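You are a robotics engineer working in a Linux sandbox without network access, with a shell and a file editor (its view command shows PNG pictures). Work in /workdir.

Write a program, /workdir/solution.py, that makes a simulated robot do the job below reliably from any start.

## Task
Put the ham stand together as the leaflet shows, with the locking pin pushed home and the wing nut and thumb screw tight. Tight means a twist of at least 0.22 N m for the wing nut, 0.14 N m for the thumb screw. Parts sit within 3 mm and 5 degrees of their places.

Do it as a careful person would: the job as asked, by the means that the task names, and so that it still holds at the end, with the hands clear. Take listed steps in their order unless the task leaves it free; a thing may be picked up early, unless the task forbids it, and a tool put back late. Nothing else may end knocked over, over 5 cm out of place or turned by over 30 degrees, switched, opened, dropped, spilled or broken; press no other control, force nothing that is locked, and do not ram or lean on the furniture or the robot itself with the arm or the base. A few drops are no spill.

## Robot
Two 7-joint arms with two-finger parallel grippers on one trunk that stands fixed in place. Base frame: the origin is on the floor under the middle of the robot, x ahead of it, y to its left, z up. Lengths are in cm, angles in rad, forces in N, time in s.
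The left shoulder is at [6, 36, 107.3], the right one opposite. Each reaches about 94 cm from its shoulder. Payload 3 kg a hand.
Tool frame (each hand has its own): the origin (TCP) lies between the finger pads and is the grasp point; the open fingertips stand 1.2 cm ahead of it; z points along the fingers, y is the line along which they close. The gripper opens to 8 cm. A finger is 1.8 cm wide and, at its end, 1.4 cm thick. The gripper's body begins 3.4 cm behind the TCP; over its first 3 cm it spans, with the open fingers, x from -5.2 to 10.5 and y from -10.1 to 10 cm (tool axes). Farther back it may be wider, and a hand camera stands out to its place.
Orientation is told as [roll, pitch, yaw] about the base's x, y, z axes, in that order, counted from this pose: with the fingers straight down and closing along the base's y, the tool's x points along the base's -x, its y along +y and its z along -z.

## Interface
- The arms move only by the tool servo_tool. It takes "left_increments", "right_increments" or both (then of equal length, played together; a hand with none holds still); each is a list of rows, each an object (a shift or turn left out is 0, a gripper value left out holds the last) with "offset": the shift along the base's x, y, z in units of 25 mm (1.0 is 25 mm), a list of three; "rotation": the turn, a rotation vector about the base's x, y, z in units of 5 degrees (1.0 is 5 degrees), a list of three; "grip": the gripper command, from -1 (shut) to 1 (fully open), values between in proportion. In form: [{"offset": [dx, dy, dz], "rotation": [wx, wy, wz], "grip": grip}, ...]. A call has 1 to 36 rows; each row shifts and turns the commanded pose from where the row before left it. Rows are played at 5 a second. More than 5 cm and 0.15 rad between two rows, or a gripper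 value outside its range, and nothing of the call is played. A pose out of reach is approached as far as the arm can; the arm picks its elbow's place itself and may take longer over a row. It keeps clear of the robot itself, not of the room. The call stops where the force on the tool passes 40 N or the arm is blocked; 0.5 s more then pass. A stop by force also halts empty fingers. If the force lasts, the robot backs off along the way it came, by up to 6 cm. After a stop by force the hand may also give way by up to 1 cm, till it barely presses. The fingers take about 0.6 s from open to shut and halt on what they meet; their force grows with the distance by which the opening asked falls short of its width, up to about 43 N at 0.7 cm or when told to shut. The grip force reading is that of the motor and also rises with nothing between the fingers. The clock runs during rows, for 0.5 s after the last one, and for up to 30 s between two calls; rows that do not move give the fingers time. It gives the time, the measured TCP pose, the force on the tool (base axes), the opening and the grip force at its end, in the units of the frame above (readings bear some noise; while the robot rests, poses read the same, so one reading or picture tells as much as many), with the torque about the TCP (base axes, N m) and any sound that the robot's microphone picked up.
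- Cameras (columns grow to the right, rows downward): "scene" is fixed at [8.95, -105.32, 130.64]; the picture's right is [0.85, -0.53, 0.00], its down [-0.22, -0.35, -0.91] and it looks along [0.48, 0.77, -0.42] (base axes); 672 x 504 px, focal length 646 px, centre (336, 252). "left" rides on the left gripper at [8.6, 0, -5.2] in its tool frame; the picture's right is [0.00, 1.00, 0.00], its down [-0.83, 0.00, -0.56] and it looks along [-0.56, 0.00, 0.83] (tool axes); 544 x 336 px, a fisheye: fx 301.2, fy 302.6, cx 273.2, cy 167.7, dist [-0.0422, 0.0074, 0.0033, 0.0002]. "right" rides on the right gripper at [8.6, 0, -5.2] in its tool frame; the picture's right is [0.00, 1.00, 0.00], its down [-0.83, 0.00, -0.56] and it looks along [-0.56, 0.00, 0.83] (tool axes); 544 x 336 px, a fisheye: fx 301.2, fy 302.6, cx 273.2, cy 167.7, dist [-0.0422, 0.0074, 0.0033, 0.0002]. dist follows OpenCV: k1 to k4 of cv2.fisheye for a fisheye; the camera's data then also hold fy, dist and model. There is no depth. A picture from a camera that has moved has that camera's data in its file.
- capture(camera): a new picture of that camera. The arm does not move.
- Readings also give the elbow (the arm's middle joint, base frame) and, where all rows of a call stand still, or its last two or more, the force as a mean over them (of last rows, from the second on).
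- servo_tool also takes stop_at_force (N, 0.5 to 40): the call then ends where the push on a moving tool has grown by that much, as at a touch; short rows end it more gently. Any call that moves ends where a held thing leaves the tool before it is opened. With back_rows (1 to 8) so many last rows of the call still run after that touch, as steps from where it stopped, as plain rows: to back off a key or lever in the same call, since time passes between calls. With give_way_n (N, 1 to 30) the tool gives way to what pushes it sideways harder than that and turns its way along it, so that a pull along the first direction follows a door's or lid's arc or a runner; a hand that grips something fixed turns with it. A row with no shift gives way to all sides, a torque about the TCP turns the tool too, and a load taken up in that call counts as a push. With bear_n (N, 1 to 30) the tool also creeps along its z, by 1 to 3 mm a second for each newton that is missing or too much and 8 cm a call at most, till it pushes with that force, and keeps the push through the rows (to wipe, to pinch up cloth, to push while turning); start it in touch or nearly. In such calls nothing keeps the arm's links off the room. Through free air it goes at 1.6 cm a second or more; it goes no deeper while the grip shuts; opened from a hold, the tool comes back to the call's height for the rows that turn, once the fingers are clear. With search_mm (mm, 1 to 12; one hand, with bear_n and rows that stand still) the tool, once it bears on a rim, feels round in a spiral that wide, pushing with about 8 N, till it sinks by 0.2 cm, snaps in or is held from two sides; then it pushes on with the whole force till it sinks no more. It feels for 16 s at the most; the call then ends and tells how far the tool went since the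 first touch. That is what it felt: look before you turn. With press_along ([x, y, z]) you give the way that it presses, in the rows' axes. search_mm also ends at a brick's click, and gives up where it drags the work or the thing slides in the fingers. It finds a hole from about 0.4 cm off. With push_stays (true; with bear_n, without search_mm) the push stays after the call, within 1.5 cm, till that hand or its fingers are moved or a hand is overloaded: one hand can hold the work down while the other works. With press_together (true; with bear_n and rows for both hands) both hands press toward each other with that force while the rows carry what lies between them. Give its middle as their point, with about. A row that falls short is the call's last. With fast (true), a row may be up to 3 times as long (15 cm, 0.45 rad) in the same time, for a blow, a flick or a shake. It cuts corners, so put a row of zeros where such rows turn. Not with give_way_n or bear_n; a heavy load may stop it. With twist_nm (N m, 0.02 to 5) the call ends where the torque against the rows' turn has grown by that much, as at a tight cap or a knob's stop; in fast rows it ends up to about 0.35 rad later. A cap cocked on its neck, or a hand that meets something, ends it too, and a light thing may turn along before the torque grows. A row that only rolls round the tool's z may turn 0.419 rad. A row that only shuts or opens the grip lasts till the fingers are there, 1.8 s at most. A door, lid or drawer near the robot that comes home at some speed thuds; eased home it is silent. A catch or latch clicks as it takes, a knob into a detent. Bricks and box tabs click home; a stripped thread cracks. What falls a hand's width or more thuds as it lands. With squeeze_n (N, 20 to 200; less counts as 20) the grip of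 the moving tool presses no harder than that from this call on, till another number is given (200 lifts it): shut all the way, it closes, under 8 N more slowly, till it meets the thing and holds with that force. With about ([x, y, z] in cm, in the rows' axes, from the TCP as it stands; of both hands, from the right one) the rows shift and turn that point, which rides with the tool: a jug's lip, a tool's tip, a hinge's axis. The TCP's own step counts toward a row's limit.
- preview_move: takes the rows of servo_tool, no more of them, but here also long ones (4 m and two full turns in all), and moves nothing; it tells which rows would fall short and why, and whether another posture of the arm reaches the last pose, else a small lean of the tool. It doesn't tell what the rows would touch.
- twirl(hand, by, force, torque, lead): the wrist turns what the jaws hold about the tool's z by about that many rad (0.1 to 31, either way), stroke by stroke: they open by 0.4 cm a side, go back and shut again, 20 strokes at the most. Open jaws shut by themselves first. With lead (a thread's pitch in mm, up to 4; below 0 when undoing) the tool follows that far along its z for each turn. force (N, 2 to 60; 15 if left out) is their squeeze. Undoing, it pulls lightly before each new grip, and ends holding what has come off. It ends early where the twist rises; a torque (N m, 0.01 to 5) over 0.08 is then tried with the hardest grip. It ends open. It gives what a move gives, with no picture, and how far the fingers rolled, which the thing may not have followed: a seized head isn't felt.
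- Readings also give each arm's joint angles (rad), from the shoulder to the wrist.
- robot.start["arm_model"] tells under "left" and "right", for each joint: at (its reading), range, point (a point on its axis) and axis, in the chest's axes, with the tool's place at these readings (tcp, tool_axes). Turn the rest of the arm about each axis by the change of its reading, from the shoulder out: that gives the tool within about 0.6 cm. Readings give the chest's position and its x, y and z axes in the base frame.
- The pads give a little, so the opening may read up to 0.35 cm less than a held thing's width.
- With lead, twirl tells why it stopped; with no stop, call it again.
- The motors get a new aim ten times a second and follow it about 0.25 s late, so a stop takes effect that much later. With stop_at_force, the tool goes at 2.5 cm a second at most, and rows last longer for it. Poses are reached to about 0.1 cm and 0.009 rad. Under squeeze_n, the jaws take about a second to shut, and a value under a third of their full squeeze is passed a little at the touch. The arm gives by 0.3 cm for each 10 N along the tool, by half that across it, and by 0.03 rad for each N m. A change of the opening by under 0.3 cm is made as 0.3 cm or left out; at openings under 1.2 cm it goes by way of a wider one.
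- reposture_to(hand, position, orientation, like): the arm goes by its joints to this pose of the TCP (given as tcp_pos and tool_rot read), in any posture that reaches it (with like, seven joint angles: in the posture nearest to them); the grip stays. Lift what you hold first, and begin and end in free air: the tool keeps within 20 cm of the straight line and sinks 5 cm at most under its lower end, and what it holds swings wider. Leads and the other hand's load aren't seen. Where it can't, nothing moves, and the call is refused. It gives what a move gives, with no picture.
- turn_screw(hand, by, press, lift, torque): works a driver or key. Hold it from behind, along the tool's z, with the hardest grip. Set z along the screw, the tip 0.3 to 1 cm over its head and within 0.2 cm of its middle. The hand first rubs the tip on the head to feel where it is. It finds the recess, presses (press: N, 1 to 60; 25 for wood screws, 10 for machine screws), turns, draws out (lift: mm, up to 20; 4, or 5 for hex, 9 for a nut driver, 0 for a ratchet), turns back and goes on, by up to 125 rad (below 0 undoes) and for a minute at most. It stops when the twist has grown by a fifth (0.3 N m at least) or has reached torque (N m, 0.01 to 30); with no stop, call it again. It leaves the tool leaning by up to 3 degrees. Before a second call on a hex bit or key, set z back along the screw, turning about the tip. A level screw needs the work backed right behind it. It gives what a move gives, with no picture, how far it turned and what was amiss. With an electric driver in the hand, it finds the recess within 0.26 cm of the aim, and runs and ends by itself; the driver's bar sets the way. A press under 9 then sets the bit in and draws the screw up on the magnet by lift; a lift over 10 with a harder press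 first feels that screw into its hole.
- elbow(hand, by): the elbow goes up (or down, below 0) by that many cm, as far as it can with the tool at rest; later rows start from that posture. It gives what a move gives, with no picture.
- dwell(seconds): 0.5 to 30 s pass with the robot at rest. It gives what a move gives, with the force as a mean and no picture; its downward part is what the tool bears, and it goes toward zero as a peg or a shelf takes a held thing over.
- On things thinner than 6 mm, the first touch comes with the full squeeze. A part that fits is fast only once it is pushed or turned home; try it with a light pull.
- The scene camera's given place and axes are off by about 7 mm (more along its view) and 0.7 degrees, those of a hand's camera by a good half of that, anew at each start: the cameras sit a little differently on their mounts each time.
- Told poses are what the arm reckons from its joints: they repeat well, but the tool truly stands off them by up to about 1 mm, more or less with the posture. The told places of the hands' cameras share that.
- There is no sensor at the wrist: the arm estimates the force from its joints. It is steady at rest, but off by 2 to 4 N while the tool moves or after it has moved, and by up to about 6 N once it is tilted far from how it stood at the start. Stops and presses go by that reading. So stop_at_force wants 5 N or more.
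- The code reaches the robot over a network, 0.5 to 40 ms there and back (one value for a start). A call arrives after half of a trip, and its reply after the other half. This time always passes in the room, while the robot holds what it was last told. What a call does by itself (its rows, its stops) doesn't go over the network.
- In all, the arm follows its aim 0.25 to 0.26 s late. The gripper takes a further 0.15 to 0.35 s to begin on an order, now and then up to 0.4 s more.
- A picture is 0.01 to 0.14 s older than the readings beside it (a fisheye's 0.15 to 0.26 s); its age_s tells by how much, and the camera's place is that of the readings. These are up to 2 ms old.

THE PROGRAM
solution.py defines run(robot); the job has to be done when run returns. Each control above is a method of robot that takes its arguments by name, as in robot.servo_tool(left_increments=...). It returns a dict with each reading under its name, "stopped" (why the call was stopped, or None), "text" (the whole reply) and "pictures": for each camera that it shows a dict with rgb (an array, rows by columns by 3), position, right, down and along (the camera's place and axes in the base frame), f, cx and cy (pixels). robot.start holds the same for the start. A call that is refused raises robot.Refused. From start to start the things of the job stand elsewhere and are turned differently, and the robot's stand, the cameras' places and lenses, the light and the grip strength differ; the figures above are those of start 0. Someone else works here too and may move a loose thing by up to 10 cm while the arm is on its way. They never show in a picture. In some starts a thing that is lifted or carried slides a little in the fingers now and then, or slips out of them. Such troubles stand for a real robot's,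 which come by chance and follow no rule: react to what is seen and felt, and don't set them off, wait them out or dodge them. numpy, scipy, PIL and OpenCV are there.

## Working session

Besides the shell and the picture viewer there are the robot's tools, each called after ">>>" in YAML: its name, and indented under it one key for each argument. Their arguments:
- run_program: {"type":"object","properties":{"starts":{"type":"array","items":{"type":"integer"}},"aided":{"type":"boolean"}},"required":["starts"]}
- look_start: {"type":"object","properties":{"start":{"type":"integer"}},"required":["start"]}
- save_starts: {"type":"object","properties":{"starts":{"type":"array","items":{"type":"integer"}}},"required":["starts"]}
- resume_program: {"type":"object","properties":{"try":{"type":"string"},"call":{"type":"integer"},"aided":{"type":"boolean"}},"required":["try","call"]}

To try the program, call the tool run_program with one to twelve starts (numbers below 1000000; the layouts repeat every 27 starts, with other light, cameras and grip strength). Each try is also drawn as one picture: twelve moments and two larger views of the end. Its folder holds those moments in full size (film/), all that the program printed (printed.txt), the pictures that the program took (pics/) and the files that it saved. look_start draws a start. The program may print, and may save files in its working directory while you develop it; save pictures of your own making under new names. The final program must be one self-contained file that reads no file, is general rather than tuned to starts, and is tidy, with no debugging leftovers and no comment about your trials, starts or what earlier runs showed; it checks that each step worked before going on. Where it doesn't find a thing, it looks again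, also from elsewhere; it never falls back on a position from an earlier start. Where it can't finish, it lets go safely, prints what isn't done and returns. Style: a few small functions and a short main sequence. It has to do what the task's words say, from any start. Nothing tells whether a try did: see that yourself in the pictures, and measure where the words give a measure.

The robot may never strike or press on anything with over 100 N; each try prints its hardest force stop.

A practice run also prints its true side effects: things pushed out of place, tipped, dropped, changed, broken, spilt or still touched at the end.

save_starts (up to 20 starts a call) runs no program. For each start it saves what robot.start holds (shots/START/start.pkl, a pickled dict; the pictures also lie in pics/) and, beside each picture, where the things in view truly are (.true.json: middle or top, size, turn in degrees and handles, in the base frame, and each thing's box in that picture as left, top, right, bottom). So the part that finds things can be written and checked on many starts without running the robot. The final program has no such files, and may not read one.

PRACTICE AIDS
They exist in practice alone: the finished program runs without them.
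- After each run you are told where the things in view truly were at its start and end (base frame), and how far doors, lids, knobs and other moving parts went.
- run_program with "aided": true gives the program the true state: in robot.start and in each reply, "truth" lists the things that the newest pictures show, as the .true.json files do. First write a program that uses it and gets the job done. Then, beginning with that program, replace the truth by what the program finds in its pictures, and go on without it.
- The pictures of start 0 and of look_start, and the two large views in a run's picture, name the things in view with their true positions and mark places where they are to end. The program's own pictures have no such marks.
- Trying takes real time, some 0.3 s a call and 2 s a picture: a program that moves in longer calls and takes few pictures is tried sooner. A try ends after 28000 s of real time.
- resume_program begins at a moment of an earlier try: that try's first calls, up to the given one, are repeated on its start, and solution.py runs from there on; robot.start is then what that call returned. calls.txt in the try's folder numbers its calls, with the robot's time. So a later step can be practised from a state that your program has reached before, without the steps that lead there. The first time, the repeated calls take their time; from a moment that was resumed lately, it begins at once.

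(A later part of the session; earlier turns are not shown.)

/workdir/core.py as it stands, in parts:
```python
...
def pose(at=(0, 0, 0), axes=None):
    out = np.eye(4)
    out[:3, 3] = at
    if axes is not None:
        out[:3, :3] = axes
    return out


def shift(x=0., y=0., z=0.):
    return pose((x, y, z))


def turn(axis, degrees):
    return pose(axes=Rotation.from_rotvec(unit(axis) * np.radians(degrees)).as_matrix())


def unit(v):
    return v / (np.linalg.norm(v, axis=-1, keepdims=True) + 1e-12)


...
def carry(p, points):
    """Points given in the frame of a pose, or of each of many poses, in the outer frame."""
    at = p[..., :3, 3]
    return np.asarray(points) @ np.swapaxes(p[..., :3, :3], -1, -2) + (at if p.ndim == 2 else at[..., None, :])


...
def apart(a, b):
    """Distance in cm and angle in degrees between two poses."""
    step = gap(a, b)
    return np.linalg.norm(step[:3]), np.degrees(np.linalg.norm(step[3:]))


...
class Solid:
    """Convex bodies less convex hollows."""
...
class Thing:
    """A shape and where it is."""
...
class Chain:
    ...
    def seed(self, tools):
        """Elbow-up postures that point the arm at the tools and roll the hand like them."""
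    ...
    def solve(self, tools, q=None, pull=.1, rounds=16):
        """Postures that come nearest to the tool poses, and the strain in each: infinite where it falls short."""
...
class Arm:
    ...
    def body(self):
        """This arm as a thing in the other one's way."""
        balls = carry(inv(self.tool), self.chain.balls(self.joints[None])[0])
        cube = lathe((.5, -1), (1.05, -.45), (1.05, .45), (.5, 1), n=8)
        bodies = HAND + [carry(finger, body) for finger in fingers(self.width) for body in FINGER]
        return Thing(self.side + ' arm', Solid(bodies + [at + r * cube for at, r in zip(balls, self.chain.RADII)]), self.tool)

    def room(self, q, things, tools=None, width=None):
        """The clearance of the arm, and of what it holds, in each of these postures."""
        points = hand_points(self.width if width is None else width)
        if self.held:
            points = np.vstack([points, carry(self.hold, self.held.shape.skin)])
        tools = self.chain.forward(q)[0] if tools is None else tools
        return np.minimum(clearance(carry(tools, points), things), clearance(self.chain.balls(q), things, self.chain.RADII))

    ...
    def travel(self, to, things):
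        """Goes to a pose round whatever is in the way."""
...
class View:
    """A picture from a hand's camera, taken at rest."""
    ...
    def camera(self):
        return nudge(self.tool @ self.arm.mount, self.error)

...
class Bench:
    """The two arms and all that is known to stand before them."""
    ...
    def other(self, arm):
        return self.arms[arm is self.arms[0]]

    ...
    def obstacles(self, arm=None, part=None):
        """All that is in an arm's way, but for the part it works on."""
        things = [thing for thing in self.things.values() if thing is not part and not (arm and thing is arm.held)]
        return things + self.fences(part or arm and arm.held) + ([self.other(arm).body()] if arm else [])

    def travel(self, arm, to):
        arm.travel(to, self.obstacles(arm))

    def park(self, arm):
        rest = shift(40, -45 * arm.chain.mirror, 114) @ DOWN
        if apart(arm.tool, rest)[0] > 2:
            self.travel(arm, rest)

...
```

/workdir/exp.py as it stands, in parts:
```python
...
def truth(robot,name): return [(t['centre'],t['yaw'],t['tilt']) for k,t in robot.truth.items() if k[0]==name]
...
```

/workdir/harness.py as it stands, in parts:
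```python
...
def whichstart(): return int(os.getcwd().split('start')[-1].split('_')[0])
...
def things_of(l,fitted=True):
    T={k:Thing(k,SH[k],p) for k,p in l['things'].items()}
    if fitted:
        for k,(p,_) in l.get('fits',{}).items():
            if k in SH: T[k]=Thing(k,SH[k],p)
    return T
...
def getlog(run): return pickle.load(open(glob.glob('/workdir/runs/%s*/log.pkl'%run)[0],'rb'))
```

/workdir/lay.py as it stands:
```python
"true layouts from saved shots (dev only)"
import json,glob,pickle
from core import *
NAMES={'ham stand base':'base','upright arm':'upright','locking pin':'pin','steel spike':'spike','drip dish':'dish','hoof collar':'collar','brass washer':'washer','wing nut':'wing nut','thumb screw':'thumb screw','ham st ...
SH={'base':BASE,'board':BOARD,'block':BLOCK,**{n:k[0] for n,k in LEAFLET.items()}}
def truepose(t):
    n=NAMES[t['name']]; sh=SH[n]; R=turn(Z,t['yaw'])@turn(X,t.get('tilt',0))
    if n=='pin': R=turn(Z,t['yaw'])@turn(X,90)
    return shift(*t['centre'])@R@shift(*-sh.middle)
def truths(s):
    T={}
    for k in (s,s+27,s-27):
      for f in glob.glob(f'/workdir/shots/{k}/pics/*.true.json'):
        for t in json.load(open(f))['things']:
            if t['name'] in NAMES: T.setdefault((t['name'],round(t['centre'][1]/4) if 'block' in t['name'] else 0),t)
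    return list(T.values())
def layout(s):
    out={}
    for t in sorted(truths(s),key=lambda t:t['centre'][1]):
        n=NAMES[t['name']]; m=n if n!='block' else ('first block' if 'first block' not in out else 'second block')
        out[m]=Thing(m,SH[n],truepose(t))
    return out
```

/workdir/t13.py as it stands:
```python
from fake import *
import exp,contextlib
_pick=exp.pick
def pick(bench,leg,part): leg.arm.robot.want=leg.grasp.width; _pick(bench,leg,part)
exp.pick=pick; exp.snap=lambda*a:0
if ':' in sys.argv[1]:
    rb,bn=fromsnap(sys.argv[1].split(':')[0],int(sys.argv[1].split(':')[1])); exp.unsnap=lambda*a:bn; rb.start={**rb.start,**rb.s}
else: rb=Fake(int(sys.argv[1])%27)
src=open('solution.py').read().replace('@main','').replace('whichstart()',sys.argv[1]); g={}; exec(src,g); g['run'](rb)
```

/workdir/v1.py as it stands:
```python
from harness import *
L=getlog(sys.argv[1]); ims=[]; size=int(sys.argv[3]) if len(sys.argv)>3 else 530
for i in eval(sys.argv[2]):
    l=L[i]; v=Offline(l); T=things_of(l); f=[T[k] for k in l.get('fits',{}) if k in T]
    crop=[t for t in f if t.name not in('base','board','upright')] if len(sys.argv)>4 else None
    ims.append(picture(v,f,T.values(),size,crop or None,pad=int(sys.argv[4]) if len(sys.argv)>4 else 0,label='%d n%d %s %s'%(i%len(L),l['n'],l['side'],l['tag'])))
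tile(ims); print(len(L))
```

```bash
cd /workdir; cut -c1-300 runs/026_start37/printed.txt | head -90
```

```text
[0.443 0.495] [ 0.241  0.198  0.065 -0.019 -0.007  0.124] [ 0.042  0.02   0.008 -0.002  0.004 -0.   ]
 pick thumb screw right [0.29] [-0.11 -0.09  0.01  0.    0.   -0.  ]
 held None 0.6 [0.26] [-0.024  0.015 -0.037  0.     0.007  0.004]
 down [0.2] [ 0.006  0.011  0.009 -0.    -0.004  0.003]
 stood None [-0.01  0.01 -0.11  0.   -0.    0.  ] [1.7 1.2 3.1]
 pick thumb screw left [0.25] [-0.09  0.07  0.   -0.    0.    0.  ]
 held None 2.85 [0.22] [ 0.06  -0.015  0.098  0.001 -0.035 -0.003]
 hover [0.2  0.64] [-0.013 -0.005  0.005 -0.    -0.004  0.   ] [-0.043 -0.011 -0.045  0.001  0.004  0.012]
 hover [0.22 0.64] [-0.037 -0.    -0.004  0.    -0.007 -0.001] [-0.046  0.003  0.012 -0.001  0.002  0.002]
tilt -0.7404821724251724
bear [ 0.01  0.03  2.01  0.16 -0.24  0.08] [-2.1  0.1  4.3]
[([73.3, -6.9, 111.0], 62.0, 6)]
   [328 servo_tool] heard: thud
[([73.3, -36.5, 82.3], -49.0, 170)]
== snap 331 screw set
right 150 right
[0.541 0.182] [ 0.04 -0.07  2.03 -1.52 -1.07  0.05]
[-0.07 -0.09  2.02 -1.47 -0.78 -0.18]
0 581.8 0.04 200 [ 1.8  1.3 -0.6] -0.1
1 589.6 0.0 201 [-0.5  1.2  1. ] -0.23
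2 597.5 0.0 200 [1.2 0.7 2. ] -0.09
h 1.8012880493066823 [0.082] [-0.04  0.01  1.88 -0.04  0.12  0.04] [([73.3, -36.5, 82.3], -49.0, 170)]
3 606.1 0.0 201 [-0.1  2.1  1.7] -0.2
4 614.0 0.0 200 [ 0.3 -0.4 -0.9] -0.27
5 622.0 0.0 200 [ 0.5  1.  -0.7] -0.06
h 1.671149287431909 [0.11] [ 0.02 -0.01  1.6  -0.37 -0.05 -0.  ] [([73.3, -36.5, 82.3], -49.0, 170)]
6 631.2 0.0 200 [1.7 1.1 0.8] -0.19
7 639.3 0.0 201 [ 0.1 -0.3  0.6] -0.17
8 647.4 0.0 200 [-0.1  2.6  0.5] -0.1
h 1.3912882299101317 [0.105] [ 0.01 -0.01  1.35 -0.06  0.09 -0.  ] [([73.3, -36.5, 82.3], -49.0, 170)]
9 656.2 0.02 200 [ 1.3  0.9 -0.1] -0.26
10 664.3 0.06 201 [0.4 0.  0.8] -0.15
11 672.2 0.0 201 [0.4 1.1 1.4] -0.42
h 1.1410694288825276 [0.111] [-0.    0.    1.06 -0.06  0.35 -0.01] [([73.3, -36.5, 82.3], -49.0, 170)]
12 681.2 0.0 201 [0.9 1.7 0.7] -0.16
13 689.1 0.0 201 [1.3 3.  0. ] -0.26
14 697.0 0.0 200 [-1.3  2.3  0.1] -0.2
h 0.8511088299026591 [0.092] [ 0.   -0.    0.81 -0.03  0.18 -0.01] [([73.3, -36.5, 82.3], -49.0, 170)]
15 705.9 0.0 200 [ 1.8  1.2 -0.1] -0.14
16 714.2 0.0 201 [0.7 1.1 0. ] -0.21
17 723.5 0.0 201 [1.5 0.  2.1] -0.18
h 0.601209523024965 [0.118] [ 0.   -0.01  0.54 -0.18 -0.16  0.02] [([73.3, -36.5, 82.3], -49.0, 170)]
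18 732.4 0.0 200 [1.  1.2 0.9] -0.1
19 740.2 0.08 200 [1.  1.  1.1] -0.08
20 748.0 0.0 200 [-0.9  1.8  2.6] -0.05
h 0.33138840250565516 [0.137] [-0.01  0.01  0.24  0.01 -0.12 -0.01] [([73.3, -36.5, 82.3], -49.0, 170)]
21 756.9 0.02 200 [0.6 2.  1.1] -0.22
22 764.6 0.0 200 [1.6 2.4 2. ] -0.12
23 772.2 0.04 201 [1.5 0.1 1. ] -0.3
h 0.031248218662503616 [0.117] [-0.01 -0.    0.04 -0.28 -0.37 -0.  ] [([73.3, -36.5, 82.3], -49.0, 170)]
24 781.1 0.0 200 [ 0.1 -0.3  1.3] -0.21
25 788.8 0.03 200 [-1.   2.1  0.6] -0.17
26 796.8 0.04 201 [0.  0.3 2.1] -0.06
h 0 [0.125] [ 0.    0.01  0.07  0.28  0.02 -0.  ] [([73.3, -36.5, 82.3], -49.0, 170)]
27 806.1 0.0 200 [-1.4  1.   0.4] -0.22
28 814.2 0.0 201 [1.6 0.4 0.7] -0.16
29 822.0 0.06 200 [-0.1  1.2  2.9] -0.08
h 0 [0.123] [ 0.01 -0.    0.03 -0.2  -0.12  0.03] [([73.3, -36.5, 82.3], -49.0, 170)]
30 830.8 0.0 200 [2.6 1.1 0.9] -0.32
31 840.1 0.08 200 [2.7 0.1 1.3] -0.11
32 848.0 0.0 200 [0.6 0.7 1.2] -0.12
h 0 [0.14] [ 0.   -0.    0.1  -0.01 -0.09  0.01] [([73.3, -36.5, 82.3], -49.0, 170)]
33 856.6 0.0 200 [ 0.  -0.7 -0.4] -0.22
34 866.3 0.0 201 [1.1 1.3 2.5] -0.09
35 874.0 0.0 201 [1.2 1.4 0.2] -0.29
h 0 [0.116] [ 0.    0.    0.02  0.15 -0.08  0.03] [([73.3, -36.5, 82.3], -49.0, 170)]
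[([73.3, -36.5, 82.3], -49.0, 170)]
== snap 435 tight
w 20 0.0 -0.23 -0.23
6 -0.04 0.0 | 12 0.06 0.0 | 18 0.0 0.0 | 24 0.07 0.0 | 30 -0.02 0.0 | 36 -0.01 0.0 | 42 -0.09 0.0 | 48 -0.04 0.0 | 54 -0.05 0.0 | 60 0.05 0.0 | 66 0.05 0.0 | 72 0.03 0.0 | 78 0.21 0.0 | [([73.3, -36.5, 82.3], -49.0, 170)] [([73.3, -3.8, 104.9], -90.0, 0)]
w 40 0.0 -0.28 -0.28
6 0.15 0.0 | 12 -0.03 0.0 | 18 0.14 0.0 | 24 0.17 0.0 | 30 -0.11 0.0 | 36 0.15 0.0 | 42 0.24 0.0 | 48 0.12 0.0 | 54 -0.04 0.0 | 60 0.18 0.0 | 66 0.12 0.0 | 72 0.1 0.0 | 78 -0.11 0.0 | [([73.3, -36.5, 82.3], -49.0, 170)] [([73.3, -3.8, 104.9], -90.0, 0)]
real 496s
```

```bash
cd /workdir; python v1.py 026 "[3,5,6,7,8,9]" 520 25; python - <<'EOF'
from harness import *
L=getlog('026')
for i,l in enumerate(L[:11]):
    t=[t for t in l['truth'] if t['name']=='thumb screw']; T=things_of(l); s=T['thumb screw']
    print(i,l['n'],t and (t[0]['centre'],t[0]['yaw'],t[0]['tilt']),s.middle,np.degrees(np.arccos(s.pose[2,2])).round(1))
EOF
```

```text
28
0 278 ([58.0, 7.9, 81.5], -147.0, 94) [58.034  7.94  81.524] 95.1
1 281 ([58.0, 7.9, 81.5], -147.0, 94) [58.034  7.94  81.524] 95.1
2 286 ([58.0, 7.9, 81.5], -147.0, 94) [57.921  7.854 81.53 ] 95.1
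3 293 ([58.0, 7.9, 85.1], -148.0, 94) [57.933  7.91  85.061] 95.5
4 296 ([59.4, 12.4, 86.5], 122.0, 89) [59.512 12.442 86.52 ] 90.2
5 305 ([59.6, 12.6, 83.0], 113.0, 94) [59.414 12.536 82.979] 90.3
6 312 ([59.7, 12.6, 86.4], 113.0, 94) [59.339 12.457 86.506] 88.3
7 315 ([73.2, -6.8, 112.6], 61.0, 6) [ 73.209  -6.759 112.263] 0.2
8 318 ([73.4, -6.9, 111.9], 62.0, 6) [ 73.298  -6.821 111.561] 0.4
9 327 ([73.3, -6.9, 111.0], 62.0, 6) [ 73.274  -6.821 110.62 ] 0.1
10 331 ([73.3, -36.5, 82.3], -49.0, 170) [ 73.274  -6.821 110.62 ] 0.1
```

View /tmp/a.png

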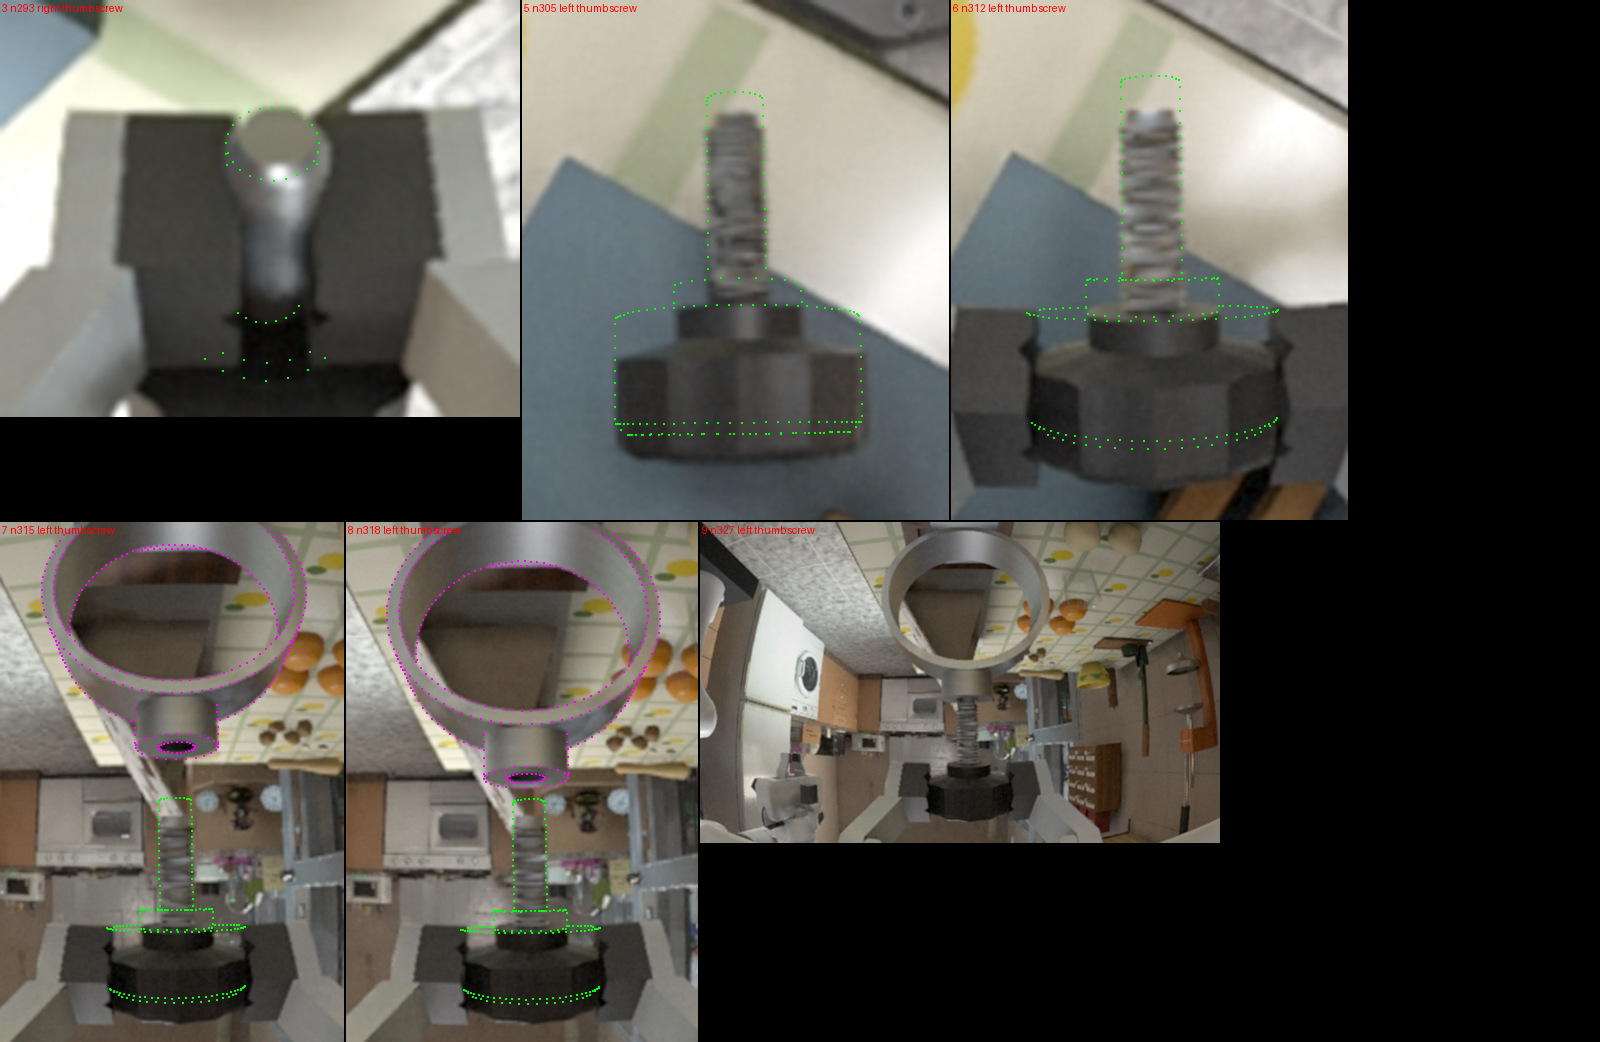

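```bash
cd /workdir
cat > solution.py <<'EOF'
import sys; sys.path.insert(0,'/workdir')
from exp import *
@main
def run(robot):
    bench=Bench(robot); CUR['bench']=bench; CUR['tag']='over'
    table=Thing('table',Solid([box(45,150,-100,100,0,102)]),np.eye(4))
    for arm in bench.arms:
        arm.travel(shift(46,-24*arm.chain.mirror,120)@DOWN,[table,bench.other(arm).body()])
    for arm in bench.arms: View(arm)
    seed(bench,whichstart()); T=bench.things; CUR['tag']='survey'
    for t in list(T):
        if t not in('board','base'): del T[t]
    T['over']=Thing('over',Solid([box(-17.5,17.5,-12.5,30,0,24)]),T['board'].pose)
    for arm,n in zip(bench.arms,('board','base')):
        bench.park(bench.other(arm)); mine=[]
        for _ in range(4):
            mine.append(look(bench,arm,carry(T[n].pose,(0,0,2)),32,mine))
    print([(t['name'],t['centre'],t['yaw']) for t in robot.truth.values() if 'leaf' in t['name'] or 'instr' in t['name']],robot.last.get('clock'))
def look(self, arm, point, distance, unlike=()):
        turns = np.array([turn(Z, yaw) @ turn(Y, -pitch) @ DOWN for yaw in range(0, 360, 20) for pitch in (-30, -15, 0, 15, 30)])
        tools = np.array([shift(*point - carry(at @ arm.mount, (0, -.1 * distance, distance))) @ at for at in turns])
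        q, costs = arm.chain.solve(tools)
        things = self.obstacles(arm)
        eyes = (tools @ arm.mount)[:, :3, 3]
        costs += .3 * abs(q - arm.joints).sum(1) + 3 * (1 - unit(eyes - point)[:, 2])
        for view in unlike:
            costs += 3 * np.exp(-(np.array([apart(view.tool, at)[1] for at in tools]) / 50) ** 2)
        costs[arm.room(q, things, tools) < 1.7] = np.inf
        arm.travel(tools[costs.argmin()], things); print(arm.side,np.isfinite(costs).sum(),(eyes[costs.argmin()]-point).round())
        return View(arm)
EOF
for s in 0 12 25; do python t13.py $s; done; grep -ho '"name": "[^"]*"' shots/*/pics/*.true.json | sort | uniq -c
```

```text
left 1 [-27.   0.  17.]
left 1 [-27.   0.  17.]
left 1 [-27.   0.  17.]
left 1 [-27.   0.  17.]
right 61 [-7. -3. 31.]
right 61 [-0.  1. 32.]
right 61 [14.  5. 28.]
right 61 [ 0. -1. 32.]
[] 0.0
left 1 [-27.   0.  17.]
left 1 [-27.   0.  17.]
left 1 [-27.   0.  17.]
left 1 [-27.   0.  17.]
right 54 [-14.  -5.  28.]
right 54 [ 4. -7. 31.]
right 54 [-1.  7. 31.]
right 54 [-0. -1. 32.]
[] 0.0
     54 "name": "ball of churro dough"
    120 "name": "brass washer"
     21 "name": "clay dish on the table"
    114 "name": "coffee pot"
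    240 "name": "cradle block"
    120 "name": "drip dish"
    120 "name": "ham stand base"
    120 "name": "ham stand parts board"
    120 "name": "hoof collar"
      3 "name": "juice glass"
    120 "name": "locking pin"
      6 "name": "piece of stale bread"
     33 "name": "ripe tomato"
     15 "name": "small clay dish"
    120 "name": "steel spike"
    120 "name": "thumb screw"
    120 "name": "upright arm"
     33 "name": "vitamin tablet"
    120 "name": "wing nut"Traceback (most recent call last):
  File "/workdir/t13.py", line 9, in <module>
    src=open('solution.py').read().replace('@main','').replace('whichstart()',sys.argv[1]); g={}; exec(src,g); g['run'](rb)
                                                                                                               ~~~~~~~~^^^^
  File "<string>", line 17, in run
  File "<string>", line 29, in look
  File "/workdir/core.py", line 484, in travel
    raise Trouble('the %s arm cannot reach' % self.side)
core.Trouble: the left arm cannot reach
```

```bash
cd /workdir; python - <<'EOF'
s=open('solution.py').read()
s=s.replace("""    for t in list(T):
        if t not in('board','base'): del T[t]
    T['over']=Thing('over',Solid([box(-17.5,17.5,-12.5,30,0,24)]),T['board'].pose)
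""","").replace("32,mine","27,mine")
s=s.replace("costs += 3 * np.exp(-(np.array([apart(view.tool, at)[1] for at in tools]) / 50) ** 2)","costs += 2 * np.exp(-(np.array([apart(view.tool, at)[1] for at in tools]) / 50) ** 2)\n            costs += 2 * np.exp(-(np.linalg.norm(eyes - view.camera[:3, 3], axis=1) / (.4 * distance)) ** 2)")
s=s.replace("< 1.7]","< 3]").replace("print([(t['name'],t['centre'],t['yaw']) for t in robot.truth.values() if 'leaf' in t['name'] or 'instr' in t['name']],","print(")
open('solution.py','w').write(s)
EOF
for s in 0 12 25 19 6; do python t13.py $s | tr '\n' ' '; echo; done
```

```text
left 41 [-6.  0. 26.] left 41 [ -2. -13.  24.] left 41 [ 3.  5. 26.] left 41 [-14.  12.  20.] right 70 [-6. -2. 26.] right 70 [10. -8. 24.] right 70 [12.  4. 24.] right 70 [-6. 11. 24.] 0.0 
left 37 [-13.  -0.  24.] left 37 [ 3.  6. 26.] left 37 [ -2. -13.  24.] left 37 [-14.  12.  20.] right 61 [-12.  -4.  24.] right 61 [ 5. -4. 26.] right 61 [-7. 11. 24.] right 61 [ -2. -13.  24.] 0.0 
left 37 [-6.  0. 26.] left 37 [ 3.  5. 26.] left 37 [ -6. -11.  24.] left 37 [-14.  12.  20.] right 65 [-6. -2. 26.] right 65 [10. -8. 24.] right 65 [-2. 13. 24.] right 65 [-18.   6.  20.] 0.0 
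left 37 [-13.  -0.  24.] left 37 [ 3.  5. 26.] left 37 [ -2. -13.  24.] left 37 [-14.  12.  20.] right 59 [-12.  -4.  24.] right 59 [ 5. -4. 26.] right 59 [-7. 11. 24.] right 59 [ -2. -13.  24.] 0.0 
left 61 [-6.  0. 26.] left 61 [ 7. 11. 24.] left 61 [12. -4. 24.] left 61 [-9. 16. 20.] right 67 [-6. -2. 26.] right 67 [10. -8. 24.] right 67 [12.  4. 24.] right 67 [-6. 11. 24.] 0.0 
```

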